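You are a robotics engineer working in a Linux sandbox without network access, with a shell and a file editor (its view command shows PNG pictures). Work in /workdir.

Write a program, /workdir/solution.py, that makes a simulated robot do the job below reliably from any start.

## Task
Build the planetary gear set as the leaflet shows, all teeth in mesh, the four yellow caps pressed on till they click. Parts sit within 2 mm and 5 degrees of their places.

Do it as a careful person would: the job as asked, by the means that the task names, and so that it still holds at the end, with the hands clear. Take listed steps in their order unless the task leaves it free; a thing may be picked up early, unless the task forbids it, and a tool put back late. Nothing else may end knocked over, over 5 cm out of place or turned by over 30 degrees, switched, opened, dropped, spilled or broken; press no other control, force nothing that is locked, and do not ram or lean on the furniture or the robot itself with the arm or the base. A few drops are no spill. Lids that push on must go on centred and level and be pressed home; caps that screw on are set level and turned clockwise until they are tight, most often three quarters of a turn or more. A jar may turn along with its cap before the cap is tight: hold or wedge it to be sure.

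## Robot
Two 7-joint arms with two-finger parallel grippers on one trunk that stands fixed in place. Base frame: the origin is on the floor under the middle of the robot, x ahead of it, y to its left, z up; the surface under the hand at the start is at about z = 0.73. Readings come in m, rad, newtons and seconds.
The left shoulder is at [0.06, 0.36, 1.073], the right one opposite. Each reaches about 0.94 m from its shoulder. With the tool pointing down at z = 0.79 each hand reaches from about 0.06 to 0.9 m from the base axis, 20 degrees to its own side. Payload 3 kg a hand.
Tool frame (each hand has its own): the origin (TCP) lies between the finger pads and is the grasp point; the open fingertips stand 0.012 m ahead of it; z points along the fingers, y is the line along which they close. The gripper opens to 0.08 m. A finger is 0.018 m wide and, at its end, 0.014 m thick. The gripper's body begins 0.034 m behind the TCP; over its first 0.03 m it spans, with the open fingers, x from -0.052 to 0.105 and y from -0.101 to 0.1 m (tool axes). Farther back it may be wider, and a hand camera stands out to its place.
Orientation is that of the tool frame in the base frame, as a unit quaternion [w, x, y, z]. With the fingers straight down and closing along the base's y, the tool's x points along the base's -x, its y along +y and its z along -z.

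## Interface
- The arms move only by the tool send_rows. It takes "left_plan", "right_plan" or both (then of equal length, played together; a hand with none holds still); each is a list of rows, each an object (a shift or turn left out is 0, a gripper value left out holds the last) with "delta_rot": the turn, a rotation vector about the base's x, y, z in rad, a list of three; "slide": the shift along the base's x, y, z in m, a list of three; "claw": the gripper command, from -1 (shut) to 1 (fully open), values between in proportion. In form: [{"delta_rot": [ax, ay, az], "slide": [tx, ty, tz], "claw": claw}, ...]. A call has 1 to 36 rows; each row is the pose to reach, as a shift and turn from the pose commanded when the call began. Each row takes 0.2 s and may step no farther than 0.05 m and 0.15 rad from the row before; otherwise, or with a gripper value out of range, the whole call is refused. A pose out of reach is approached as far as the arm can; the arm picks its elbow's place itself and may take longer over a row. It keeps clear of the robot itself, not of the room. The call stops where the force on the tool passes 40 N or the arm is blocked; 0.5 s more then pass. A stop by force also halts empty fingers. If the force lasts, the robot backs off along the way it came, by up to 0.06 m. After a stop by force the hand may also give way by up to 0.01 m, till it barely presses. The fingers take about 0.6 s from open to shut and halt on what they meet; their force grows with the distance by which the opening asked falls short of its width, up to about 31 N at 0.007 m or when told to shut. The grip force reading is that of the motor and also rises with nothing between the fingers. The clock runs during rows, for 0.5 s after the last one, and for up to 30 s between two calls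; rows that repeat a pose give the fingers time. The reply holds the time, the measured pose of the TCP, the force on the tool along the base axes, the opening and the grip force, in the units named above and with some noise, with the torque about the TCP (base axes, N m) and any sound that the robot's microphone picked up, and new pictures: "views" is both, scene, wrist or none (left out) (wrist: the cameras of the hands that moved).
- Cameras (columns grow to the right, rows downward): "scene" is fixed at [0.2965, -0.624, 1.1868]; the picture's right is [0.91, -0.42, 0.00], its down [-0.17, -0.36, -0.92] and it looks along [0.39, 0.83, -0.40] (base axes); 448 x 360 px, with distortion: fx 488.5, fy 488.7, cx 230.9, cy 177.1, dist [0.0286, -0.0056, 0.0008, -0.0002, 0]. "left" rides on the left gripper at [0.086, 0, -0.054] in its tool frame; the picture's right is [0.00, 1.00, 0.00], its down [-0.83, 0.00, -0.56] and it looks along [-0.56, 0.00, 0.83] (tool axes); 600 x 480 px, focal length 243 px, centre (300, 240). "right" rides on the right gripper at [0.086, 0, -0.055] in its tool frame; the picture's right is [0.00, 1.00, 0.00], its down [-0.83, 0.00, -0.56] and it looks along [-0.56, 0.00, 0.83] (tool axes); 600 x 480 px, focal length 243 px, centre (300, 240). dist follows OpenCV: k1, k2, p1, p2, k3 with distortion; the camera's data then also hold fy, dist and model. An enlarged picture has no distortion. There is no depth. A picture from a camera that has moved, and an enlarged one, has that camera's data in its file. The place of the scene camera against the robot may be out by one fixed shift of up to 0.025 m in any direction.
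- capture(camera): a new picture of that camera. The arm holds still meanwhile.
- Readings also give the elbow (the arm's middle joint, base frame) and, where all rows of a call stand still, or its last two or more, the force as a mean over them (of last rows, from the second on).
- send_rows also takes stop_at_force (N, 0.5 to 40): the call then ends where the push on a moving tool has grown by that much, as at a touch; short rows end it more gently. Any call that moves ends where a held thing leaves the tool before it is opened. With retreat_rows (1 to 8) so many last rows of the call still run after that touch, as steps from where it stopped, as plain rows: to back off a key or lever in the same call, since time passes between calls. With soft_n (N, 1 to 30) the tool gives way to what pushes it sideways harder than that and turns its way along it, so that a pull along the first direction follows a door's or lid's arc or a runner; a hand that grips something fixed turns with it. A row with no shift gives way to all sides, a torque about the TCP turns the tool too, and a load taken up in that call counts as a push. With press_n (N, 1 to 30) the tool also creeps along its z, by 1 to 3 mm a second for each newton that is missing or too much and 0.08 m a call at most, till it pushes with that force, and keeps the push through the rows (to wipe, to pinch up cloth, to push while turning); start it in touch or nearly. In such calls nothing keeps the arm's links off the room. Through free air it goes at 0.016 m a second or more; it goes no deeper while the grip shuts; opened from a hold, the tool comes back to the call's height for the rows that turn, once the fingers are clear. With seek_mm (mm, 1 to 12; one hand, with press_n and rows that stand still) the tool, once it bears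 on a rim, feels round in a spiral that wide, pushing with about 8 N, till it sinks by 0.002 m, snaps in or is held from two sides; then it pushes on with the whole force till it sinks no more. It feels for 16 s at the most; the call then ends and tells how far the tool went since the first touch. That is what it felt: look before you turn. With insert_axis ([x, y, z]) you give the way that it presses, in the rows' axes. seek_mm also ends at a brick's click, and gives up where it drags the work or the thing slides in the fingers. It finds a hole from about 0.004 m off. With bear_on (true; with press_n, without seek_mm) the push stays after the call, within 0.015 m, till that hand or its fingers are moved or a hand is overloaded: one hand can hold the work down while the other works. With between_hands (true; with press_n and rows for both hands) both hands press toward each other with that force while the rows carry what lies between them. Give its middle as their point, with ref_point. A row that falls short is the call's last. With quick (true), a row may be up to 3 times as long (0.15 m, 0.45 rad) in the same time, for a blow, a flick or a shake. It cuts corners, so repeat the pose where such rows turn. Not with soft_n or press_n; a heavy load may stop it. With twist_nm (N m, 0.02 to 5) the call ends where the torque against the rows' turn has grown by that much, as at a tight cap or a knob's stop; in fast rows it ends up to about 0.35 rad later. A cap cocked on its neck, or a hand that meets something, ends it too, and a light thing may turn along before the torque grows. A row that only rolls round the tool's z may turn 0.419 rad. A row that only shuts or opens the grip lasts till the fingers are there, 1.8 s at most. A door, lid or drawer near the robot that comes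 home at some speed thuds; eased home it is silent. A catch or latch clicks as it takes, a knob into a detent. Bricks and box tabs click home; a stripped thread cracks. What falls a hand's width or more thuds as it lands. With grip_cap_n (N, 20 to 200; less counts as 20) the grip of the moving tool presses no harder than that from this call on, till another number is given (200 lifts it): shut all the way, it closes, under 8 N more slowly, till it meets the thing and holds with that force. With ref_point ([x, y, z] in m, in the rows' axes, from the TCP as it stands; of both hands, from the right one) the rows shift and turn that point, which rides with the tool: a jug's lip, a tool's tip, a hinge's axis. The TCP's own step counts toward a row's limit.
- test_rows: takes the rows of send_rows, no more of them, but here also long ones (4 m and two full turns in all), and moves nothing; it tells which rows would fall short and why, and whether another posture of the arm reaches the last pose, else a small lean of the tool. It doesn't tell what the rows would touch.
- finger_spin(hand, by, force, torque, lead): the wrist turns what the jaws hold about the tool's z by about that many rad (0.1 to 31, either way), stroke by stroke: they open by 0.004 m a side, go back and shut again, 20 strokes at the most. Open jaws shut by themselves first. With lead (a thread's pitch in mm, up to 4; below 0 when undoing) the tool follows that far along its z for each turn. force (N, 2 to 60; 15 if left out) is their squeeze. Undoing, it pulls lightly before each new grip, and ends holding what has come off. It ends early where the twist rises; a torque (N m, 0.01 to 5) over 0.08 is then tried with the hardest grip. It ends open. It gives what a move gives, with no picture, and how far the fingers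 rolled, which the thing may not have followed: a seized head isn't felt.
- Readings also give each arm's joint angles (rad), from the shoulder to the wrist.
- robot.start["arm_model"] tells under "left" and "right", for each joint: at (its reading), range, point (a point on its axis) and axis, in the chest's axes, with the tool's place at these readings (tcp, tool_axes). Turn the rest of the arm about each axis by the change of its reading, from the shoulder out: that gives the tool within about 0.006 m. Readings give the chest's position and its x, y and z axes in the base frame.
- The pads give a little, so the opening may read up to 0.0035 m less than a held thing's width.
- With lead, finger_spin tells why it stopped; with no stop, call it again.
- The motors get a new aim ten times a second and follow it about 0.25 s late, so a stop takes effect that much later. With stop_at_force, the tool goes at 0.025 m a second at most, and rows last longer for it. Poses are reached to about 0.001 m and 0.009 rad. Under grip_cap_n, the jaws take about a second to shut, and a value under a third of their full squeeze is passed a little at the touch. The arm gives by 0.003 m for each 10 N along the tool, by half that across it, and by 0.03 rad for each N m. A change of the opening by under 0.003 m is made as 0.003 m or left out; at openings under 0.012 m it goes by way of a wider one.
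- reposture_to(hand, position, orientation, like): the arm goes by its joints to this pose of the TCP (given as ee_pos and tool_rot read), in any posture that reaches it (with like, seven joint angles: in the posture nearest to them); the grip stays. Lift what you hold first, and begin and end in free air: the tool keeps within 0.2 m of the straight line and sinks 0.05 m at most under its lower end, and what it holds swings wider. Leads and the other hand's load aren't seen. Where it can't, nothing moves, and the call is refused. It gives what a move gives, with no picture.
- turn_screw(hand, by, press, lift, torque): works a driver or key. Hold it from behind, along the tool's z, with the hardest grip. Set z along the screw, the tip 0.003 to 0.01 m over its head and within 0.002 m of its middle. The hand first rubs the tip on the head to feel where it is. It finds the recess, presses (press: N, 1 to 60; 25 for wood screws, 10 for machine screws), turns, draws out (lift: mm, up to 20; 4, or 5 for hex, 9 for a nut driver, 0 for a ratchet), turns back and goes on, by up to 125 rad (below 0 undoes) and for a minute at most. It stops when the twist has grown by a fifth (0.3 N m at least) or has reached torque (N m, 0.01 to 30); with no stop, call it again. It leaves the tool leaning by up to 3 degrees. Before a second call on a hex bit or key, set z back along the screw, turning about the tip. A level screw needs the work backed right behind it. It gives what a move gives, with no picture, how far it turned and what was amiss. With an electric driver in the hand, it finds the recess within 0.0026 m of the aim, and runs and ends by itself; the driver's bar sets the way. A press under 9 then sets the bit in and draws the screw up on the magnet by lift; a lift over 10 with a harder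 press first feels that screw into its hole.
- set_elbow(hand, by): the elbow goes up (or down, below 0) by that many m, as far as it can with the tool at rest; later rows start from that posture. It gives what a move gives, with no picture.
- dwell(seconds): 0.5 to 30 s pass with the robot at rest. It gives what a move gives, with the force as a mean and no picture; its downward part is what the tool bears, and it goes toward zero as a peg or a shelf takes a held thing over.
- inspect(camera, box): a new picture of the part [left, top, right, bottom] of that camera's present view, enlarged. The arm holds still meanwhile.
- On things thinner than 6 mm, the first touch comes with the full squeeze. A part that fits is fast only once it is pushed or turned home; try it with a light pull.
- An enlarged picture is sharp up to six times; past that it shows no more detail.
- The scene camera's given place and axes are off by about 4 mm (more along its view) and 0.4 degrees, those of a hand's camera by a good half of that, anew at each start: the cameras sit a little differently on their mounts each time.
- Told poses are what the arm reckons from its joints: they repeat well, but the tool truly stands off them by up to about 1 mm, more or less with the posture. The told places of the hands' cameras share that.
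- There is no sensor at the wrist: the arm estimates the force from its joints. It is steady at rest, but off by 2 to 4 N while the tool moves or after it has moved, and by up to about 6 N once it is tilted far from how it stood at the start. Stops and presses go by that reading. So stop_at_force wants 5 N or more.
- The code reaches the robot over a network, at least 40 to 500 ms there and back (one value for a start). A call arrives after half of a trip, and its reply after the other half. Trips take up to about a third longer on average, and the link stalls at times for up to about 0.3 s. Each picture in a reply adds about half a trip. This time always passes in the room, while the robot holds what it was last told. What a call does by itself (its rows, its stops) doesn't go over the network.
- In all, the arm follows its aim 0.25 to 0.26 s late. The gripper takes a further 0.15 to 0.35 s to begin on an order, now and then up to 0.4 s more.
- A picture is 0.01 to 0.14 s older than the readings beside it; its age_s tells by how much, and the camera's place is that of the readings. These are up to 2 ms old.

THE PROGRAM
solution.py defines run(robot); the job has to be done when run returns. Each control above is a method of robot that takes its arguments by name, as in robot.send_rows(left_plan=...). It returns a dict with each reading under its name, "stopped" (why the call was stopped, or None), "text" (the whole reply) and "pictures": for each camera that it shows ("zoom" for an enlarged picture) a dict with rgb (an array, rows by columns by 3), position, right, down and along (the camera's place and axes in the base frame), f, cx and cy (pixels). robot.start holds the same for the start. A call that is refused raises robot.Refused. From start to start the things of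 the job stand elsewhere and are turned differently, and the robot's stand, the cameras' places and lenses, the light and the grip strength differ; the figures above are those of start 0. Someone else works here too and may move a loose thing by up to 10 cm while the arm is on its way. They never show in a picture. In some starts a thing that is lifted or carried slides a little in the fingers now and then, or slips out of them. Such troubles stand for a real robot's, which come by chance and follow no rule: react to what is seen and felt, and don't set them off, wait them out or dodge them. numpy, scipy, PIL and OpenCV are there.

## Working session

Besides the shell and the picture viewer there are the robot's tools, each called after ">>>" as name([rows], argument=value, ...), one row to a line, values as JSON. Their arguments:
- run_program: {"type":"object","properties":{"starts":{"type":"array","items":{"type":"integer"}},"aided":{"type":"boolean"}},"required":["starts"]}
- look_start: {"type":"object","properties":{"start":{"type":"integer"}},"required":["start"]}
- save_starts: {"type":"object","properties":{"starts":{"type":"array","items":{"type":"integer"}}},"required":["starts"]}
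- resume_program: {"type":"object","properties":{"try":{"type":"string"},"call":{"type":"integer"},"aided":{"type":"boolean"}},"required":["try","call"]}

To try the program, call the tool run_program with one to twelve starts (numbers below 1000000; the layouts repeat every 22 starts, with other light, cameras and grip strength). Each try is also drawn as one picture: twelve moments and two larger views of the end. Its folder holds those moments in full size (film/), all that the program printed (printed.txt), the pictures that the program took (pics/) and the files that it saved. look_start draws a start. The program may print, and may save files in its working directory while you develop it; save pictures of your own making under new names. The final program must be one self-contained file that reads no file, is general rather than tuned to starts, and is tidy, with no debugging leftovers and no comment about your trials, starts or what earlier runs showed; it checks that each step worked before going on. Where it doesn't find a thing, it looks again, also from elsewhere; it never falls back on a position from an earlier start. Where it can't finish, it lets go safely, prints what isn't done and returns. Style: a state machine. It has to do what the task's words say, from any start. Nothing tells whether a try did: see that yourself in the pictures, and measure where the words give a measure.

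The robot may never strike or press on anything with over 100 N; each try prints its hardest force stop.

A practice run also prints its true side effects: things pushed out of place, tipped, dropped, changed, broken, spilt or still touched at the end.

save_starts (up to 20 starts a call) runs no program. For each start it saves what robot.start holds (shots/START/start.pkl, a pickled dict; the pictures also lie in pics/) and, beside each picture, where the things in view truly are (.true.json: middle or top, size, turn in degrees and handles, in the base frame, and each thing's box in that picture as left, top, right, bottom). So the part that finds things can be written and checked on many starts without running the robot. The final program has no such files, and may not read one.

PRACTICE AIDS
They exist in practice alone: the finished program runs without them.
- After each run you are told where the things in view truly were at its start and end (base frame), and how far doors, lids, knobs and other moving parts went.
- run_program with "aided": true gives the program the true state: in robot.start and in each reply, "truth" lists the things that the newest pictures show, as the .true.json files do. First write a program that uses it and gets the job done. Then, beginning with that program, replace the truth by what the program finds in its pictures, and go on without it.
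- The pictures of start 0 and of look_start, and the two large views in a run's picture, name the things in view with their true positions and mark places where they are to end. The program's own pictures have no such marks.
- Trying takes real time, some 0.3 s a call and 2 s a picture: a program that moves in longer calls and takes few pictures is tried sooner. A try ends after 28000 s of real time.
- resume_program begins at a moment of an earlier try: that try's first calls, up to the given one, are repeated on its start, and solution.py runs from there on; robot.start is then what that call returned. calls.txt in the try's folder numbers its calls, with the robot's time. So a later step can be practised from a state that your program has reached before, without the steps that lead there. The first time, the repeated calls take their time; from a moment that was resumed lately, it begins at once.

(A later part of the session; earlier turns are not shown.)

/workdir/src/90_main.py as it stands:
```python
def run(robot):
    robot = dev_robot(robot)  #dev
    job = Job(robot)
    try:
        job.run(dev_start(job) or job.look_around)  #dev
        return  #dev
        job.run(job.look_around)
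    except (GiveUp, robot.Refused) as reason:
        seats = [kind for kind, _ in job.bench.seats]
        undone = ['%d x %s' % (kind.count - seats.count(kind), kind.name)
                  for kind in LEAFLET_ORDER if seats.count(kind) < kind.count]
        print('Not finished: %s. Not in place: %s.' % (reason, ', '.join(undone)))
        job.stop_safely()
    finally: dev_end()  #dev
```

>>> run_program(starts=[40,20,21,41,42,43,23,24,25,29,30,31])

```text
start 40: the program ran to its end; ended at 876 s after 511 calls; force stops 0; side effects: none; picture: runs/015_start40/film.png
truly, at the start (base frame, m): planet carrier middle [0.62, 0.185, 0.77], turned -90.0 degrees; thrust ring middle [0.59, 0.34, 0.749], turned -90.0 degrees; sun gear middle [0.527, 0.324, 0.751], turned 143.0 degrees; ring gear middle [0.788, 0.483, 0.753], turned -124.0 degrees; carrier plate middle [0.726, 0.33, 0.746], turned -33.0 degrees; pilot bearing middle [0.572, 0.547, 0.744], turned 85.0 degrees; flanged bush middle [0.629, -0.038, 0.748], turned 77.0 degrees; planet gear middle [0.548, -0.076, 0.746], turned 178.0 degrees; flanged bush middle [0.69, -0.229, 0.738], turned -177.0 degrees; planet gear middle [0.786, 0.047, 0.743], turned -137.0 degrees; flanged bush middle [0.791, -0.121, 0.743], turned -149.0 degrees; planet gear middle [0.687, -0.098, 0.746], turned -70.0 degrees; flanged bush middle [0.63, -0.127, 0.748], turned -179.0 degrees; planet gear middle [0.534, -0.138, 0.743], turned 15.0 degrees; retaining cap middle [0.673, 0.079, 0.736], turned -176.0 degrees; retaining cap middle [0.648, -0.17, 0.745], turned 57.0 degrees
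truly, at the end (base frame, m): planet carrier middle [0.62, 0.185, 0.77], turned -90.0 degrees; thrust ring middle [0.62, 0.185, 0.764], turned -135.0 degrees; sun gear middle [0.62, 0.185, 0.781], turned 110.0 degrees; ring gear middle [0.619, 0.186, 0.777], turned -163.0 degrees; carrier plate middle [0.62, 0.185, 0.788], turned -90.0 degrees; pilot bearing middle [0.62, 0.185, 0.802], turned 23.0 degrees; flanged bush middle [0.62, 0.155, 0.771], turned 35.0 degrees; planet gear middle [0.62, 0.155, 0.773], turned 131.0 degrees; flanged bush middle [0.59, 0.185, 0.771], turned 65.0 degrees; planet gear middle [0.62, 0.215, 0.773], turned 80.0 degrees; flanged bush middle [0.62, 0.215, 0.771], turned 171.0 degrees; planet gear middle [0.65, 0.185, 0.773], turned -34.0 degrees; flanged bush middle [0.65, 0.185, 0.771], turned -151.0 degrees; planet gear middle [0.59, 0.185, 0.773], turned 15.0 degrees; retaining cap middle [0.59, 0.185, 0.792], turned -97.0 degrees; retaining cap middle [0.62, 0.155, 0.792], turned 128.0 degrees
The gear set is built.

start 20: the program ran to its end; ended at 754 s after 485 calls; force stops 0; side effects: none; picture: runs/015_start20/film.png
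truly, at the start (base frame, m): planet carrier middle [0.601, 0.136, 0.77], turned -172.0 degrees; thrust ring middle [0.59, 0.29, 0.749], turned -90.0 degrees; sun gear middle [0.523, 0.303, 0.75], turned 140.0 degrees; ring gear middle [0.788, 0.498, 0.751], turned 75.0 degrees; carrier plate middle [0.728, 0.343, 0.746], turned 85.0 degrees; pilot bearing middle [0.556, 0.412, 0.744], turned -62.0 degrees; flanged bush middle [0.765, -0.1, 0.748], turned 165.0 degrees; planet gear middle [0.703, -0.244, 0.746], turned 127.0 degrees; flanged bush middle [0.726, -0.097, 0.748], turned -124.0 degrees; planet gear middle [0.612, -0.015, 0.746], turned 145.0 degrees; flanged bush middle [0.775, -0.029, 0.748], turned 153.0 degrees; planet gear middle [0.53, -0.109, 0.742], turned -33.0 degrees; flanged bush middle [0.617, -0.175, 0.748], turned 100.0 degrees; planet gear middle [0.622, -0.265, 0.742], turned -90.0 degrees; retaining cap middle [0.63, -0.21, 0.745], turned -123.0 degrees; retaining cap middle [0.696, 0.03, 0.736], turned 45.0 degrees
truly, at the end (base frame, m): planet carrier middle [0.601, 0.136, 0.77], turned -172.0 degrees; thrust ring middle [0.601, 0.136, 0.764], turned -121.0 degrees; sun gear middle [0.601, 0.136, 0.781], turned 96.0 degrees; ring gear middle [0.601, 0.136, 0.777], turned 17.0 degrees; carrier plate middle [0.601, 0.136, 0.788], turned 8.0 degrees; pilot bearing middle [0.601, 0.136, 0.802], turned -10.0 degrees; flanged bush middle [0.572, 0.132, 0.771], turned -165.0 degrees; planet gear middle [0.631, 0.14, 0.773], turned 127.0 degrees; flanged bush middle [0.597, 0.166, 0.771], turned -159.0 degrees; planet gear middle [0.605, 0.106, 0.773], turned 86.0 degrees; flanged bush middle [0.605, 0.106, 0.771], turned -145.0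 degrees; planet gear middle [0.572, 0.132, 0.773], turned -28.0 degrees; flanged bush middle [0.631, 0.14, 0.771], turned 102.0 degrees; planet gear middle [0.597, 0.166, 0.773], turned -92.0 degrees; retaining cap middle [0.605, 0.106, 0.792], turned -39.0 degrees; retaining cap middle [0.571, 0.132, 0.792], turned -36.0 degrees
The gear set is built.

start 21: the program ran to its end; ended at 837 s after 520 calls; force stops 0; side effects: none; picture: runs/015_start21/film.png
truly, at the start (base frame, m): planet carrier middle [0.577, 0.177, 0.77], turned -179.0 degrees; thrust ring middle [0.589, 0.312, 0.749], turned -94.0 degrees; sun gear middle [0.528, 0.319, 0.751], turned -168.0 degrees; ring gear middle [0.794, 0.496, 0.752], turned -71.0 degrees; carrier plate middle [0.701, 0.299, 0.746], turned 91.0 degrees; pilot bearing middle [0.592, 0.407, 0.744], turned 35.0 degrees; flanged bush middle [0.513, -0.186, 0.738], turned 80.0 degrees; planet gear middle [0.581, 0.072, 0.742], turned 178.0 degrees; flanged bush middle [0.747, -0.056, 0.748], turned 26.0 degrees; planet gear middle [0.584, -0.214, 0.744], turned -178.0 degrees; flanged bush middle [0.616, -0.129, 0.748], turned -7.0 degrees; planet gear middle [0.789, 0.097, 0.737], turned -101.0 degrees; flanged bush middle [0.692, -0.066, 0.748], turned -1.0 degrees; planet gear middle [0.523, -0.06, 0.743], turned 35.0 degrees; retaining cap middle [0.79, -0.146, 0.736], turned -120.0 degrees; retaining cap middle [0.663, 0.046, 0.745], turned 66.0 degrees
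truly, at the end (base frame, m): planet carrier middle [0.577, 0.177, 0.77], turned -179.0 degrees; thrust ring middle [0.577, 0.177, 0.764], turned -146.0 degrees; sun gear middle [0.577, 0.177, 0.781], turned 159.0 degrees; ring gear middle [0.578, 0.178, 0.777], turned -122.0 degrees; carrier plate middle [0.577, 0.177, 0.788], turned 91.0 degrees; pilot bearing middle [0.577, 0.177, 0.802], turned -12.0 degrees; planet gear middle [0.578, 0.147, 0.773], turned 157.0 degrees; flanged bush middle [0.577, 0.207, 0.771], turned -12.0 degrees; planet gear middle [0.547, 0.177, 0.773], turned 89.0 degrees; planet gear middle [0.607, 0.178, 0.773], turned -114.0 degrees; flanged bush middle [0.578, 0.147, 0.771], turned -41.0 degrees; planet gear middle [0.577, 0.207, 0.773], turned -51.0 degrees; retaining cap middle [0.577, 0.207, 0.792], turned -45.0 degrees; retaining cap middle [0.577, 0.147, 0.792], turned 8.0 degrees; retaining cap middle [0.607, 0.177, 0.792], turned -122.0 degrees; retaining cap middle [0.547, 0.177, 0.792], turned -121.0 degrees
The gear set is built.

start 41: the program ran to its end; ended at 813 s after 520 calls; force stops 0; side effects: none; picture: runs/015_start41/film.png
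truly, at the start (base frame, m): planet carrier middle [0.67, 0.212, 0.77], turned -175.0 degrees; thrust ring middle [0.59, 0.34, 0.749], turned -90.0 degrees; sun gear middle [0.79, 0.518, 0.751], turned -41.0 degrees; ring gear middle [0.678, 0.526, 0.754], turned -95.0 degrees; carrier plate middle [0.719, 0.387, 0.746], turned -40.0 degrees; pilot bearing middle [0.55, 0.499, 0.744], turned -29.0 degrees; flanged bush middle [0.626, -0.221, 0.743], turned -60.0 degrees; planet gear middle [0.524, -0.1, 0.742], turned 111.0 degrees; flanged bush middle [0.619, 0.019, 0.748], turned 50.0 degrees; planet gear middle [0.755, -0.19, 0.746], turned -98.0 degrees; flanged bush middle [0.766, -0.09, 0.748], turned 127.0 degrees; planet gear middle [0.706, 0.014, 0.746], turned -111.0 degrees; flanged bush middle [0.63, -0.092, 0.748], turned 93.0 degrees; planet gear middle [0.586, -0.094, 0.746], turned -94.0 degrees; retaining cap middle [0.788, -0.024, 0.736], turned -113.0 degrees; retaining cap middle [0.544, -0.147, 0.745], turned 0.0 degrees
truly, at the end (base frame, m): planet carrier middle [0.67, 0.212, 0.77], turned -175.0 degrees; thrust ring middle [0.67, 0.212, 0.764], turned -126.0 degrees; sun gear middle [0.67, 0.212, 0.781], turned -87.0 degrees; ring gear middle [0.67, 0.213, 0.777], turned -142.0 degrees; carrier plate middle [0.67, 0.212, 0.788], turned -85.0 degrees; pilot bearing middle [0.67, 0.212, 0.802], turned -83.0 degrees; planet gear middle [0.64, 0.21, 0.773], turned 97.0 degrees; flanged bush middle [0.7, 0.215, 0.771], turned 70.0 degrees; planet gear middle [0.668, 0.242, 0.773], turned -97.0 degrees; flanged bush middle [0.667, 0.242, 0.771], turned 98.0 degrees; planet gear middle [0.7, 0.215, 0.773], turned -82.0 degrees; flanged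 bush middle [0.673, 0.182, 0.771], turned 61.0 degrees; planet gear middle [0.673, 0.182, 0.773], turned -148.0 degrees; retaining cap middle [0.64, 0.209, 0.792], turned -100.0 degrees; retaining cap middle [0.673, 0.182, 0.792], turned -29.0 degrees; retaining cap middle [0.667, 0.242, 0.792], turned 114.0 degrees
The gear set is built.

start 42: the program ran to its end; ended at 903 s after 488 calls; force stops 0; side effects: none; picture: runs/015_start42/film.png
truly, at the start (base frame, m): planet carrier middle [0.601, 0.136, 0.77], turned -172.0 degrees; thrust ring middle [0.59, 0.29, 0.749], turned -90.0 degrees; sun gear middle [0.523, 0.303, 0.75], turned 140.0 degrees; ring gear middle [0.787, 0.498, 0.751], turned 75.0 degrees; carrier plate middle [0.728, 0.343, 0.746], turned 85.0 degrees; pilot bearing middle [0.556, 0.412, 0.744], turned -62.0 degrees; flanged bush middle [0.765, -0.1, 0.748], turned 165.0 degrees; planet gear middle [0.703, -0.244, 0.746], turned 127.0 degrees; flanged bush middle [0.726, -0.097, 0.748], turned -124.0 degrees; planet gear middle [0.612, -0.015, 0.746], turned 145.0 degrees; flanged bush middle [0.775, -0.029, 0.748], turned 153.0 degrees; planet gear middle [0.53, -0.109, 0.742], turned -33.0 degrees; flanged bush middle [0.617, -0.175, 0.748], turned 100.0 degrees; planet gear middle [0.622, -0.265, 0.742], turned -90.0 degrees; retaining cap middle [0.63, -0.21, 0.745], turned -122.0 degrees; retaining cap middle [0.696, 0.03, 0.736], turned 45.0 degrees
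truly, at the end (base frame, m): planet carrier middle [0.601, 0.136, 0.77], turned -172.0 degrees; thrust ring middle [0.601, 0.136, 0.764], turned -118.0 degrees; sun gear middle [0.601, 0.136, 0.781], turned 145.0 degrees; ring gear middle [0.601, 0.136, 0.777], turned 24.0 degrees; carrier plate middle [0.601, 0.136, 0.788], turned 8.0 degrees; pilot bearing middle [0.601, 0.136, 0.802], turned -100.0 degrees; flanged bush middle [0.605, 0.106, 0.771], turned -129.0 degrees; planet gear middle [0.631, 0.14, 0.773], turned 122.0 degrees; flanged bush middle [0.631, 0.14, 0.771], turned -125.0 degrees; planet gear middle [0.605, 0.107, 0.773], turned 84.0 degrees; flanged bush middle [0.571, 0.132, 0.771], turned 148.0 degrees; planet gear middle [0.572, 0.132, 0.773], turned -33.0 degrees; flanged bush middle [0.597, 0.166, 0.771], turned 164.0 degrees; planet gear middle [0.597, 0.166, 0.773], turned -72.0 degrees; retaining cap middle [0.597, 0.166, 0.792], turned -50.0 degrees; retaining cap middle [0.571, 0.132, 0.792], turned -39.0 degrees
Trouble: the sun gear has left the fingers
The gear set is built.

start 43: the program ran to its end; ended at 735 s after 527 calls; force stops 0; side effects: none; picture: runs/015_start43/film.png
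truly, at the start (base frame, m): planet carrier middle [0.577, 0.177, 0.77], turned -179.0 degrees; thrust ring middle [0.589, 0.312, 0.749], turned -94.0 degrees; sun gear middle [0.527, 0.319, 0.751], turned -168.0 degrees; ring gear middle [0.794, 0.496, 0.752], turned -71.0 degrees; carrier plate middle [0.701, 0.299, 0.746], turned 91.0 degrees; pilot bearing middle [0.592, 0.407, 0.744], turned 35.0 degrees; flanged bush middle [0.513, -0.186, 0.738], turned 80.0 degrees; planet gear middle [0.581, 0.072, 0.742], turned 178.0 degrees; flanged bush middle [0.747, -0.055, 0.748], turned 26.0 degrees; planet gear middle [0.584, -0.214, 0.744], turned -178.0 degrees; flanged bush middle [0.616, -0.129, 0.748], turned -7.0 degrees; planet gear middle [0.789, 0.098, 0.737], turned -101.0 degrees; flanged bush middle [0.692, -0.066, 0.748], turned -1.0 degrees; planet gear middle [0.523, -0.06, 0.743], turned 35.0 degrees; retaining cap middle [0.79, -0.146, 0.736], turned -120.0 degrees; retaining cap middle [0.663, 0.046, 0.745], turned 66.0 degrees
truly, at the end (base frame, m): planet carrier middle [0.577, 0.177, 0.77], turned -179.0 degrees; thrust ring middle [0.577, 0.177, 0.764], turned -153.0 degrees; sun gear middle [0.577, 0.177, 0.781], turned 158.0 degrees; ring gear middle [0.577, 0.177, 0.777], turned -114.0 degrees; carrier plate middle [0.577, 0.177, 0.788], turned 91.0 degrees; pilot bearing middle [0.577, 0.177, 0.802], turned -10.0 degrees; planet gear middle [0.577, 0.147, 0.773], turned 156.0 degrees; flanged bush middle [0.576, 0.207, 0.771], turned -3.0 degrees; planet gear middle [0.547, 0.177, 0.773], turned 90.0 degrees; planet gear middle [0.607, 0.178, 0.773], turned -114.0 degrees; flanged bush middle [0.607, 0.178, 0.771], turned 12.0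 degrees; planet gear middle [0.576, 0.207, 0.773], turned -51.0 degrees; retaining cap middle [0.576, 0.207, 0.792], turned 156.0 degrees; retaining cap middle [0.577, 0.147, 0.792], turned 2.0 degrees; retaining cap middle [0.607, 0.178, 0.792], turned -124.0 degrees; retaining cap middle [0.547, 0.177, 0.792], turned -127.0 degrees
The gear set is built.

start 23: the program ran to its end; ended at 890 s after 630 calls; force stops 0; side effects: none; picture: runs/015_start23/film.png
truly, at the start (base frame, m): planet carrier middle [0.67, 0.085, 0.77], turned -90.0 degrees; thrust ring middle [0.641, 0.242, 0.749], turned -89.0 degrees; sun gear middle [0.715, 0.192, 0.75], turned 103.0 degrees; ring gear middle [0.81, 0.422, 0.754], turned 1.0 degrees; carrier plate middle [0.804, 0.292, 0.746], turned -100.0 degrees; pilot bearing middle [0.583, 0.393, 0.742], turned -57.0 degrees; flanged bush middle [0.822, -0.269, 0.748], turned 14.0 degrees; planet gear middle [0.579, -0.098, 0.742], turned 127.0 degrees; flanged bush middle [0.792, -0.057, 0.748], turned 2.0 degrees; planet gear middle [0.576, -0.251, 0.742], turned -105.0 degrees; flanged bush middle [0.758, -0.226, 0.748], turned -166.0 degrees; planet gear middle [0.591, -0.028, 0.743], turned 83.0 degrees; flanged bush middle [0.827, -0.155, 0.748], turned 27.0 degrees; planet gear middle [0.723, -0.299, 0.746], turned -104.0 degrees; retaining cap middle [0.605, -0.338, 0.736], turned -59.0 degrees; retaining cap middle [0.757, -0.077, 0.745], turned -36.0 degrees
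truly, at the end (base frame, m): planet carrier middle [0.67, 0.085, 0.77], turned -90.0 degrees; thrust ring middle [0.67, 0.085, 0.764], turned -129.0 degrees; sun gear middle [0.67, 0.085, 0.781], turned 139.0 degrees; ring gear middle [0.669, 0.086, 0.777], turned -51.0 degrees; carrier plate middle [0.67, 0.085, 0.788], turned -90.0 degrees; pilot bearing middle [0.67, 0.086, 0.802], turned -82.0 degrees; flanged bush middle [0.64, 0.085, 0.771], turned 20.0 degrees; planet gear middle [0.64, 0.085, 0.773], turned 137.0 degrees; flanged bush middle [0.67, 0.115, 0.771], turned 54.0 degrees; planet gear middle [0.67, 0.115, 0.773], turned -4.0 degrees; flanged bush middle [0.7, 0.085, 0.771], turned -170.0 degrees; planet gear middle [0.67, 0.055, 0.773], turned 69.0 degrees; flanged bush middle [0.67, 0.055, 0.771], turned 94.0 degrees; planet gear middle [0.7, 0.085, 0.773], turned -95.0 degrees; retaining cap middle [0.67, 0.055, 0.792], turned -109.0 degrees; retaining cap middle [0.7, 0.085, 0.792], turned -53.0 degrees
Trouble: the carrier plate has left the fingers
Trouble: stopped in row 13 (right hand): the held thing left the tool; the commanded pose is now the measured one
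The gear set is built.

start 24: the program ran to its end; ended at 740 s after 525 calls; force stops 0; side effects: none; picture: runs/015_start24/film.png
truly, at the start (base frame, m): planet carrier middle [0.67, 0.035, 0.77], turned -90.0 degrees; thrust ring middle [0.636, 0.2, 0.749], turned -92.0 degrees; sun gear middle [0.834, 0.158, 0.751], turned -71.0 degrees; ring gear middle [0.75, 0.363, 0.754], turned -92.0 degrees; carrier plate middle [0.71, 0.221, 0.746], turned -171.0 degrees; pilot bearing middle [0.605, 0.295, 0.744], turned 174.0 degrees; flanged bush middle [0.68, -0.248, 0.748], turned -102.0 degrees; planet gear middle [0.577, -0.135, 0.742], turned -108.0 degrees; flanged bush middle [0.587, -0.27, 0.748], turned -170.0 degrees; planet gear middle [0.818, -0.242, 0.746], turned 105.0 degrees; flanged bush middle [0.714, -0.144, 0.748], turned 102.0 degrees; planet gear middle [0.742, -0.366, 0.741], turned 35.0 degrees; flanged bush middle [0.679, -0.308, 0.748], turned -115.0 degrees; planet gear middle [0.577, -0.193, 0.743], turned 129.0 degrees; retaining cap middle [0.821, -0.198, 0.745], turned -2.0 degrees; retaining cap middle [0.677, -0.106, 0.745], turned -34.0 degrees
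truly, at the end (base frame, m): planet carrier middle [0.67, 0.035, 0.77], turned -90.0 degrees; thrust ring middle [0.67, 0.035, 0.764], turned -122.0 degrees; sun gear middle [0.67, 0.035, 0.781], turned -158.0 degrees; ring gear middle [0.67, 0.035, 0.777], turned -132.0 degrees; carrier plate middle [0.67, 0.035, 0.788], turned 179.0 degrees; pilot bearing middle [0.67, 0.035, 0.802], turned 147.0 degrees; flanged bush middle [0.67, 0.005, 0.771], turned -30.0 degrees; planet gear middle [0.64, 0.036, 0.773], turned -117.0 degrees; flanged bush middle [0.67, 0.065, 0.771], turned -107.0 degrees; planet gear middle [0.7, 0.035, 0.773], turned 88.0 degrees; flanged bush middle [0.7, 0.035, 0.771], turned 98.0 degrees; planet gear middle [0.67, 0.065, 0.773], turned 127.0 degrees; flanged bush middle [0.64, 0.035, 0.771], turned -104.0 degrees; planet gear middle [0.67, 0.005, 0.773], turned -131.0 degrees; retaining cap middle [0.67, 0.005, 0.792], turned 78.0 degrees; retaining cap middle [0.7, 0.035, 0.792], turned 105.0 degrees
Trouble: stopped in row 8 (right hand): the held thing left the tool; the commanded pose is now the measured one
The gear set is built.

start 25: the program ran to its end; ended at 972 s after 604 calls; force stops 0; side effects: none; picture: runs/015_start25/film.png
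truly, at the start (base frame, m): planet carrier middle [0.578, 0.127, 0.77], turned -15.0 degrees; thrust ring middle [0.586, 0.292, 0.749], turned -92.0 degrees; sun gear middle [0.591, 0.453, 0.754], turned 29.0 degrees; ring gear middle [0.699, 0.487, 0.754], turned 9.0 degrees; carrier plate middle [0.737, 0.258, 0.746], turned 80.0 degrees; pilot bearing middle [0.524, 0.394, 0.739], turned -57.0 degrees; flanged bush middle [0.662, -0.088, 0.748], turned -19.0 degrees; planet gear middle [0.652, -0.152, 0.746], turned 81.0 degrees; flanged bush middle [0.756, -0.244, 0.748], turned -92.0 degrees; planet gear middle [0.787, -0.156, 0.743], turned -171.0 degrees; flanged bush middle [0.529, -0.225, 0.743], turned 51.0 degrees; planet gear middle [0.579, -0.163, 0.746], turned -79.0 degrees; flanged bush middle [0.722, -0.028, 0.748], turned 28.0 degrees; planet gear middle [0.76, 0.03, 0.741], turned -113.0 degrees; retaining cap middle [0.619, 0.014, 0.745], turned 98.0 degrees; retaining cap middle [0.592, -0.054, 0.745], turned -58.0 degrees
truly, at the end (base frame, m): planet carrier middle [0.578, 0.127, 0.77], turned -16.0 degrees; thrust ring middle [0.578, 0.127, 0.764], turned -145.0 degrees; sun gear middle [0.578, 0.127, 0.781], turned -40.0 degrees; ring gear middle [0.577, 0.127, 0.777], turned -64.0 degrees; carrier plate middle [0.578, 0.127, 0.788], turned -16.0 degrees; pilot bearing middle [0.578, 0.127, 0.802], turned -25.0 degrees; flanged bush middle [0.607, 0.119, 0.771], turned -14.0 degrees; planet gear middle [0.606, 0.119, 0.773], turned 48.0 degrees; flanged bush middle [0.57, 0.098, 0.771], turned -64.0 degrees; planet gear middle [0.549, 0.135, 0.773], turned 156.0 degrees; flanged bush middle [0.549, 0.135, 0.771], turned 20.0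 degrees; planet gear middle [0.585, 0.156, 0.773], turned -12.0 degrees; flanged bush middle [0.586, 0.156, 0.771], turned -30.0 degrees; planet gear middle [0.569, 0.098, 0.773], turned 86.0 degrees; retaining cap middle [0.586, 0.156, 0.792], turned 169.0 degrees; retaining cap middle [0.57, 0.098, 0.792], turned 60.0 degrees
The gear set is built.

start 29: the program ran to its end; ended at 1012 s after 575 calls; force stops 0; side effects: none; picture: runs/015_start29/film.png
truly, at the start (base frame, m): planet carrier middle [0.681, 0.068, 0.77], turned 12.0 degrees; thrust ring middle [0.591, 0.238, 0.749], turned -91.0 degrees; sun gear middle [0.527, 0.234, 0.75], turned -8.0 degrees; ring gear middle [0.743, 0.407, 0.754], turned -20.0 degrees; carrier plate middle [0.719, 0.243, 0.746], turned 142.0 degrees; pilot bearing middle [0.639, 0.444, 0.744], turned -77.0 degrees; flanged bush middle [0.779, -0.102, 0.748], turned 117.0 degrees; planet gear middle [0.786, -0.215, 0.744], turned 137.0 degrees; flanged bush middle [0.581, -0.101, 0.748], turned 14.0 degrees; planet gear middle [0.546, -0.026, 0.743], turned -144.0 degrees; flanged bush middle [0.627, -0.076, 0.748], turned 61.0 degrees; planet gear middle [0.633, -0.138, 0.746], turned -118.0 degrees; flanged bush middle [0.698, -0.318, 0.739], turned -94.0 degrees; planet gear middle [0.614, -0.254, 0.746], turned -144.0 degrees; retaining cap middle [0.716, -0.008, 0.736], turned 148.0 degrees; retaining cap middle [0.53, -0.313, 0.737], turned 159.0 degrees
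truly, at the end (base frame, m): planet carrier middle [0.681, 0.068, 0.77], turned 12.0 degrees; thrust ring middle [0.681, 0.068, 0.764], turned -120.0 degrees; sun gear middle [0.681, 0.068, 0.781], turned -33.0 degrees; ring gear middle [0.682, 0.068, 0.777], turned -54.0 degrees; carrier plate middle [0.681, 0.068, 0.788], turned 101.0 degrees; pilot bearing middle [0.681, 0.068, 0.802], turned -117.0 degrees; flanged bush middle [0.687, 0.039, 0.771], turned -174.0 degrees; planet gear middle [0.652, 0.062, 0.773], turned 127.0 degrees; flanged bush middle [0.675, 0.097, 0.771], turned 75.0 degrees; planet gear middle [0.675, 0.097, 0.773], turned -117.0 degrees; flanged bush middle [0.711, 0.074, 0.771], turned 88.0 degrees; planet gear middle [0.687, 0.039, 0.773], turned 10.0 degrees; planet gear middle [0.711, 0.074, 0.773], turned -131.0 degrees; retaining cap middle [0.652, 0.062, 0.792], turned -99.0 degrees; retaining cap middle [0.675, 0.097, 0.792], turned 71.0 degrees; retaining cap middle [0.687, 0.039, 0.792], turned -111.0 degrees
Trouble: stopped in row 5 (right hand): the held thing left the tool; the commanded pose is now the measured one
Trouble: stopped in row 9 (right hand): the held thing left the tool; the commanded pose is now the measured one
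The gear set is built.

start 30: the program ran to its end; ended at 704 s after 494 calls; force stops 0; side effects: none; picture: runs/015_start30/film.png
truly, at the start (base frame, m): planet carrier middle [0.656, 0.083, 0.77], turned 123.0 degrees; thrust ring middle [0.632, 0.261, 0.749], turned -97.0 degrees; sun gear middle [0.646, 0.416, 0.754], turned 134.0 degrees; ring gear middle [0.834, 0.424, 0.754], turned -92.0 degrees; carrier plate middle [0.783, 0.261, 0.746], turned -102.0 degrees; pilot bearing middle [0.698, 0.319, 0.744], turned -147.0 degrees; flanged bush middle [0.578, -0.31, 0.739], turned 153.0 degrees; planet gear middle [0.822, -0.119, 0.746], turned -47.0 degrees; flanged bush middle [0.627, -0.167, 0.748], turned -24.0 degrees; planet gear middle [0.775, -0.197, 0.746], turned 1.0 degrees; flanged bush middle [0.813, -0.33, 0.738], turned 167.0 degrees; planet gear middle [0.658, -0.052, 0.746], turned 163.0 degrees; flanged bush middle [0.663, -0.294, 0.748], turned -136.0 degrees; planet gear middle [0.814, -0.023, 0.742], turned 71.0 degrees; retaining cap middle [0.634, -0.219, 0.745], turned -47.0 degrees; retaining cap middle [0.723, -0.089, 0.745], turned -171.0 degrees
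truly, at the end (base frame, m): planet carrier middle [0.656, 0.083, 0.77], turned 123.0 degrees; thrust ring middle [0.656, 0.083, 0.764], turned -103.0 degrees; sun gear middle [0.656, 0.083, 0.781], turned 115.0 degrees; ring gear middle [0.656, 0.083, 0.777], turned -111.0 degrees; carrier plate middle [0.656, 0.083, 0.788], turned -147.0 degrees; pilot bearing middle [0.656, 0.083, 0.802], turned -159.0 degrees; planet gear middle [0.672, 0.058, 0.773], turned 69.0 degrees; planet gear middle [0.64, 0.108, 0.773], turned 118.0 degrees; planet gear middle [0.681, 0.099, 0.773], turned -151.0 degrees; planet gear middle [0.631, 0.067, 0.773], turned 55.0 degrees; retaining cap middle [0.631, 0.067, 0.792], turned -32.0 degrees; retaining cap middle [0.681, 0.099, 0.792], turned -153.0 degrees; retaining cap middle [0.672, 0.058, 0.792], turned -163.0 degrees; retaining cap middle [0.64, 0.109, 0.792], turned -16.0 degrees; yellow test lead middle [0.703, -0.38, 0.733]; ring gear parts board middle [0.713, 0.352, 0.74], turned -97.0 degrees
Trouble: the planet gear has left the fingers
The gear set is built.

start 31: the program ran to its end; ended at 689 s after 456 calls; force stops 0; side effects: none; picture: runs/015_start31/film.png
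truly, at the start (base frame, m): planet carrier middle [0.687, 0.044, 0.77], turned -63.0 degrees; thrust ring middle [0.64, 0.19, 0.749], turned -90.0 degrees; sun gear middle [0.702, 0.322, 0.754], turned 106.0 degrees; ring gear middle [0.844, 0.348, 0.752], turned 13.0 degrees; carrier plate middle [0.758, 0.208, 0.746], turned 101.0 degrees; pilot bearing middle [0.617, 0.269, 0.744], turned -12.0 degrees; flanged bush middle [0.764, -0.238, 0.748], turned -82.0 degrees; planet gear middle [0.805, -0.125, 0.746], turned -174.0 degrees; flanged bush middle [0.789, -0.17, 0.748], turned -83.0 degrees; planet gear middle [0.825, -0.269, 0.746], turned 119.0 degrees; flanged bush middle [0.671, -0.223, 0.748], turned 171.0 degrees; planet gear middle [0.611, -0.079, 0.743], turned -105.0 degrees; flanged bush middle [0.576, -0.237, 0.739], turned -170.0 degrees; planet gear middle [0.597, -0.18, 0.746], turned 141.0 degrees; retaining cap middle [0.617, -0.326, 0.745], turned 44.0 degrees; retaining cap middle [0.751, -0.149, 0.745], turned -84.0 degrees
truly, at the end (base frame, m): planet carrier middle [0.687, 0.044, 0.77], turned -63.0 degrees; thrust ring middle [0.687, 0.044, 0.764], turned -95.0 degrees; sun gear middle [0.687, 0.044, 0.781], turned 92.0 degrees; ring gear middle [0.687, 0.045, 0.777], turned -13.0 degrees; carrier plate middle [0.687, 0.044, 0.788], turned 117.0 degrees; pilot bearing middle [0.687, 0.044, 0.802], turned -25.0 degrees; flanged bush middle [0.701, 0.017, 0.771], turned 14.0 degrees; planet gear middle [0.714, 0.058, 0.773], turned -161.0 degrees; flanged bush middle [0.673, 0.071, 0.771], turned 3.0 degrees; planet gear middle [0.701, 0.018, 0.773], turned -150.0 degrees; flanged bush middle [0.714, 0.058, 0.771], turned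 -179.0 degrees; planet gear middle [0.661, 0.031, 0.773], turned -164.0 degrees; planet gear middle [0.673, 0.071, 0.773], turned -125.0 degrees; retaining cap middle [0.66, 0.03, 0.792], turned 64.0 degrees; retaining cap middle [0.714, 0.058, 0.792], turned -71.0 degrees; retaining cap middle [0.701, 0.017, 0.792], turned 92.0 degrees
The gear set is built.
```

View /workdir/runs/015_start21/film.png

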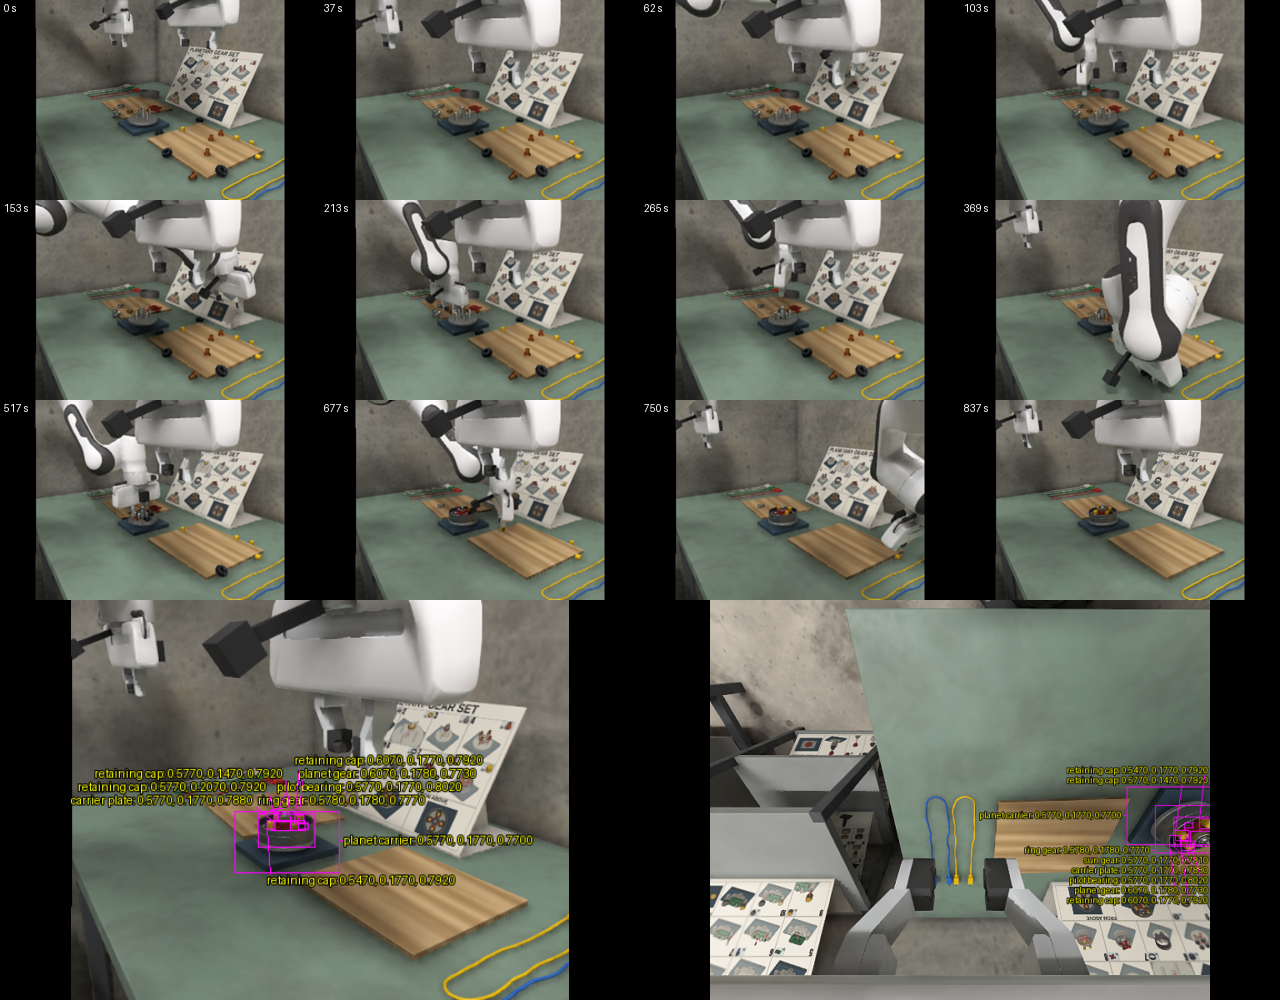

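```bash
cd /workdir; python3 dev/detours.py 015; cat dev/detours.py; cat dev/devhead.py; cat build.py; cat dev/x_spread.py | head -30
```

```text
start20 miss [] bush@217:ctLS. 
start21 miss [] bush@228:ctDL. cap@459:ctDL. 
start23 miss [] plate@358:ctRL. cap@411:ctDLctDL. cap@467:ctDLctDL. cap@529:ctDRLSctDLctDL. 
start24 miss [] sun@162:ctDL. planet@297:ctyRLS. 
start25 miss [] cap@405:ctylyDLctDLctDL. cap@491:ctylyDLctylyDL. 
start29 miss [] planet@264:ctyRLS. planet@322:ctyRLS. cap@447:ctDL. cap@491:ctDLctDL. 
start30 miss [] bush@218:ctDL. planet@275:ctRL. 
start31 miss []  
start40 miss [] bush@199:ctDL. bush@238:ctDL. planet@315:ctDL. 
start41 miss [] planet@291:ctDLctLS. cap@405:ctDL. 
start42 miss [] sun@161:ctRL. 
start43 miss [] bush@224:ctDL. cap@463:ctDL. 
import re,sys,glob
A=dict(choose='c',take='t',carry='y',line_up='l',insert='i',check='k',set_down='D',locate='L',search='S',recover='R',press='P',refind_carrier='F')
for d in sorted(glob.glob(f'/workdir/runs/{sys.argv[1]}_start*')):
    L=open(d+'/log.txt').read(); out=[]; cur=''; c0=0
    for l in L.split('\n'):
        m=re.match(r'== (\w+) .* call (\d+)',l)
        if m and m[1] in A:
            if not cur: c0=m[2]
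            cur+=A[m[1]]
        m=re.match(r'PRINT The (.*) is in place',l)
        if m:
            if cur!='ctylik': out.append('%s@%s:%s'%(m[1].split()[0][:6] if 'carrier' not in m[1] else 'plate',c0,cur.replace('ctylik','.')))
            cur=''
    miss=re.search(r"missing (\[.*\])",L)
    print(d.split('_')[-1],'miss',miss and miss[1],' '.join(out),cur if cur!='c' else '')
import pickle, time, os, builtins
np.set_printoptions(precision=2, suppress=True, linewidth=220)
LOGF = open('log.txt', 'w'); VIEWS = []; T0 = time.time(); DEV = {'n': 0, 't': 0}
def log(*a): builtins.print(*a, file=LOGF, flush=True)
def print(*a):
    log('PRINT', *a)
    if not str(a[0]).endswith('is in place.'): builtins.print(*[str(x)[:110] for x in a])
class dev_robot:
    def __init__(s, r):
        s.r = r; s.start = r.start; s.Refused = r.Refused; DEV['robot'] = s
        if RESUME:
            s.start = dict(r.start, pictures={h: dict(f=243, rgb=np.zeros((480, 600, 3)), position=[0, 0, 0], right=[1, 0, 0], down=[0, 1, 0], along=[0, 0, 1]) for h in ('left', 'right')})
    def __getattr__(s, k):
        def f(**a):
            DEV['n'] += 1; r = getattr(s.r, k)(**a); DEV['t'] = r.get('time_s', DEV['t']); return r
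        return f
def log_move(arm, goal, st, opt):
    h = arm.side
    extra = [l[:150] for l in st['text'].split('\n') if not any(l.startswith(x) for x in ('time_s', 'left_', 'right_', 'stops so far', 'chest', 'left joints', 'right joints', 'stopped'))]
    log(' #%d %s t%.0f' % (DEV['n'], h[0], st['time_s']), 'p', (arm.pose.p * 1e3).round(1), 'e', ((arm.pose.p - goal.p) * 1e3).round(1), '%.1f' % deg(np.linalg.norm(rotvec(arm.pose.R @ goal.R.T))), 'F', st[h + '_ft_force'], 'gap %.1f/%.0fN' % (arm.gap * 1e3, st[h + '_finger_force']), 'el %.0f/%.0f j %s' % (arm.elbow_swing() * 1e3, arm.elbow[1] * 1e3, ','.join('%.1f' % x for x in st[h + '_joint angles'][:3])), ','.join(opt), 'STOP ' + st['stopped'][11:100] if st['stopped'] else '', extra or '')
def log_view(arm, v):
    v.index = len(VIEWS)
    VIEWS.append(dict(call=DEV['n'], side=arm.side, f=v.f, centre=v.centre, told=(v.told.p, v.told.R), corr=(arm.correction.p, arm.correction.R), tc=arm.table_chroma, tool=(arm.pose.p, arm.pose.R), gap=arm.gap, fits=[]))
def log_fit(v, kind, pose, ms, tag):
    log('   v%d' % v.index, kind.name, 'q %.2f n %d' % (quality(ms), sum(len(m.weight) for m in ms)), 'at', (kind.middle(pose) * 1e3).round(1), 'tilt %.1f' % deg(pose.tilt), tag)
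    VIEWS[v.index]['fits'].append(dict(kind=kind.name, pose=(pose.p, pose.R), tag=tag, q=quality(ms), pixels=ms[0].pixels.astype(np.float32), weight=ms[0].weight.astype(np.float16)))
def log_state(job, state):
    log('==', state.__name__, job.kind and job.kind.name, job.pin, 'call', DEV['n'], 't', DEV['t'], 'rt %.0f' % (time.time() - T0))
    if state.__name__ in ('choose', 'locate', 'search'):
        b = job.bench; P = lambda p: (p.p, p.R)
        pickle.dump(dict(carrier=P(b.carrier.pose), seats=[(k.name, p) for k, p in b.seats], loose=[(p.kind.name, P(p.pose)) for p in b.loose], posts=b.posts, mesh=b.mesh, clutter=np.packbits(b.clutter), side=job.arm.side, state=state.__name__, last_seen=job.last_seen,
                         arms={s: dict(pose=P(a.pose), gap=a.gap, mount=P(a.mount), corr=P(a.correction), tc=a.table_chroma, f=a.f) for s, a in job.arms.items()}), __import__('gzip').open('state%04d.pkl.gz' % DEV['n'], 'wb'))
        dev_end()
def log_bench(b):
    np.savez_compressed('bench.npz', ground=b.ground, top=b.top, bare=b.bare)
    log('stock', [(p.kind.name[:5], (p.middle * 1e3).round().astype(int).tolist(), round(deg(p.pose.tilt))) for p in b.loose], 'missing', [k.name for k in b.missing()])
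def log_plan(job):
    g = job.grasp
    log('   plan', g.side, 'cost %.1f' % g.cost, 'direct', g.direct, 'tilt %.0f' % deg(job.part.pose.tilt), 'pitch %.0f' % deg(g.hold.pitch), 'held', g.hold.pose.p * 1e3, 'lean %.0f roll %.0f twist %.0f gap %.1f' % (-deg(np.arcsin(g.tool.R[2, 0])), deg(np.arcsin(g.tool.R[2, 1])), deg(wrist_turn(g.side, g.tool.p, g.tool.R)), g.gap * 1e3))
def dev_end(): pickle.dump(VIEWS, open('views.pkl', 'wb'))
RESUME = None; EXPERIMENT = None
def dev_start(job):
    if not RESUME: return None
    import base64, zlib
    S, Z, call = pickle.loads(zlib.decompress(base64.b64decode(RESUME))); DEV['n'] = call
    N = {k.name: k for k in LEAFLET_ORDER}; B = job.bench
    B.ground, B.top, B.bare = Z['ground'], Z['top'], Z['bare']; B.carrier = Part(CARRIER, Pose(*S['carrier'])); B.seats = [(N[k], p) for k, p in S['seats']]
    B.loose = [Part(N[k], Pose(*p)) for k, p in S['loose']]; B.posts = S['posts']; B.mesh = S['mesh']; B.clutter = np.unpackbits(S['clutter'])[:CELLS[0] * CELLS[1]].reshape(CELLS) > 0
    for h, a in job.arms.items():
        m = S['arms'][h]; a.mount, a.correction, a.table_chroma, a.f = Pose(*m['mount']), Pose(*m['corr']), m['tc'], m['f']
    job.arm = job.arms[S['side']]; job.last_seen = S['last_seen']; log_bench(B)
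    if S['state'] != 'choose': job.kind, job.pin = B.next_seat()
    if EXPERIMENT:
        def experiment(): return EXPERIMENT(job)
        return experiment
    return getattr(job, S['state'])


import glob,sys,re
final='final' in sys.argv
parts=[]
for f in sorted(glob.glob('/workdir/src/*.py')):
    if f.endswith('90_main.py') and not final: parts.append(open('/workdir/dev/devhead.py').read())
    if f.endswith('90_main.py') and 'resume' in sys.argv:
        import pickle,gzip,zlib,base64,numpy as np
        a=sys.argv[sys.argv.index('resume')+1:]; d='/workdir/runs/'+a[0]
        S=pickle.load(gzip.open(d+'/state%04d.pkl.gz'%int(a[1]))); Z=dict(np.load(d+'/bench.npz'))
        parts.append('RESUME = %r\n'%base64.b64encode(zlib.compress(pickle.dumps((S,Z,int(a[1]))))).decode())
        if len(a)>2: parts.append(open(a[2]).read()+'\n')
    s=open(f).read()
    if final: s=''.join(l for l in s.splitlines(True) if not l.rstrip().endswith('#dev'))
    parts.append(s.rstrip('\n')+'\n\n\n')
open('/workdir/solution.py','w').write(''.join(parts).rstrip('\n')+'\n')
compile(open('/workdir/solution.py').read(),'solution.py','exec')
def EXPERIMENT(job):
    b = job.bench; job.kind, job.pin = b.next_seat()
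    part = [p for p in b.loose if p.kind is RING][0]
    job.use('left'); arm = job.arm
    R = tool_axes(bearing_of('left', part.pose.p))
    goal = Pose(part.pose.p + UP * 31.5 * MM, R)
    arm.follow(arm.route(goal.shifted(UP * 0.03), b.relief()), gap=0.058)
    arm.move(goal, pace=3 * MM, stop_at_force=10)
    arm.look(part.middle, 0.07)
    arm.set_gap(0.08); arm.set_gap(0.08)
    job.hold_at(arm.pose.inv() @ part.pose)
    def see(): job.fit_held(arm.look(RING.middle(arm.pose @ job.held), 0.07))
    see()
    arm.rise(0.02); see()
    arm.rise(0.05); see()
    p0 = arm.pose
    for k in range(2):
        arm.move(p0.shifted([-0.15, -0.1, 0]).turned(UP * 0.8, p0.p), p0, pace=0.04); see()
    arm.robot.dwell(seconds=20); see()
    arm.robot.capture(camera='scene')
    arm.move(goal.shifted(-UP * 0.01), pace=3 * MM, stop_at_force=6); see()
    arm.rise(0.02); see()
    arm.move(goal, pace=3 * MM); arm.set_gap(0.058); arm.rise(0.04)
```

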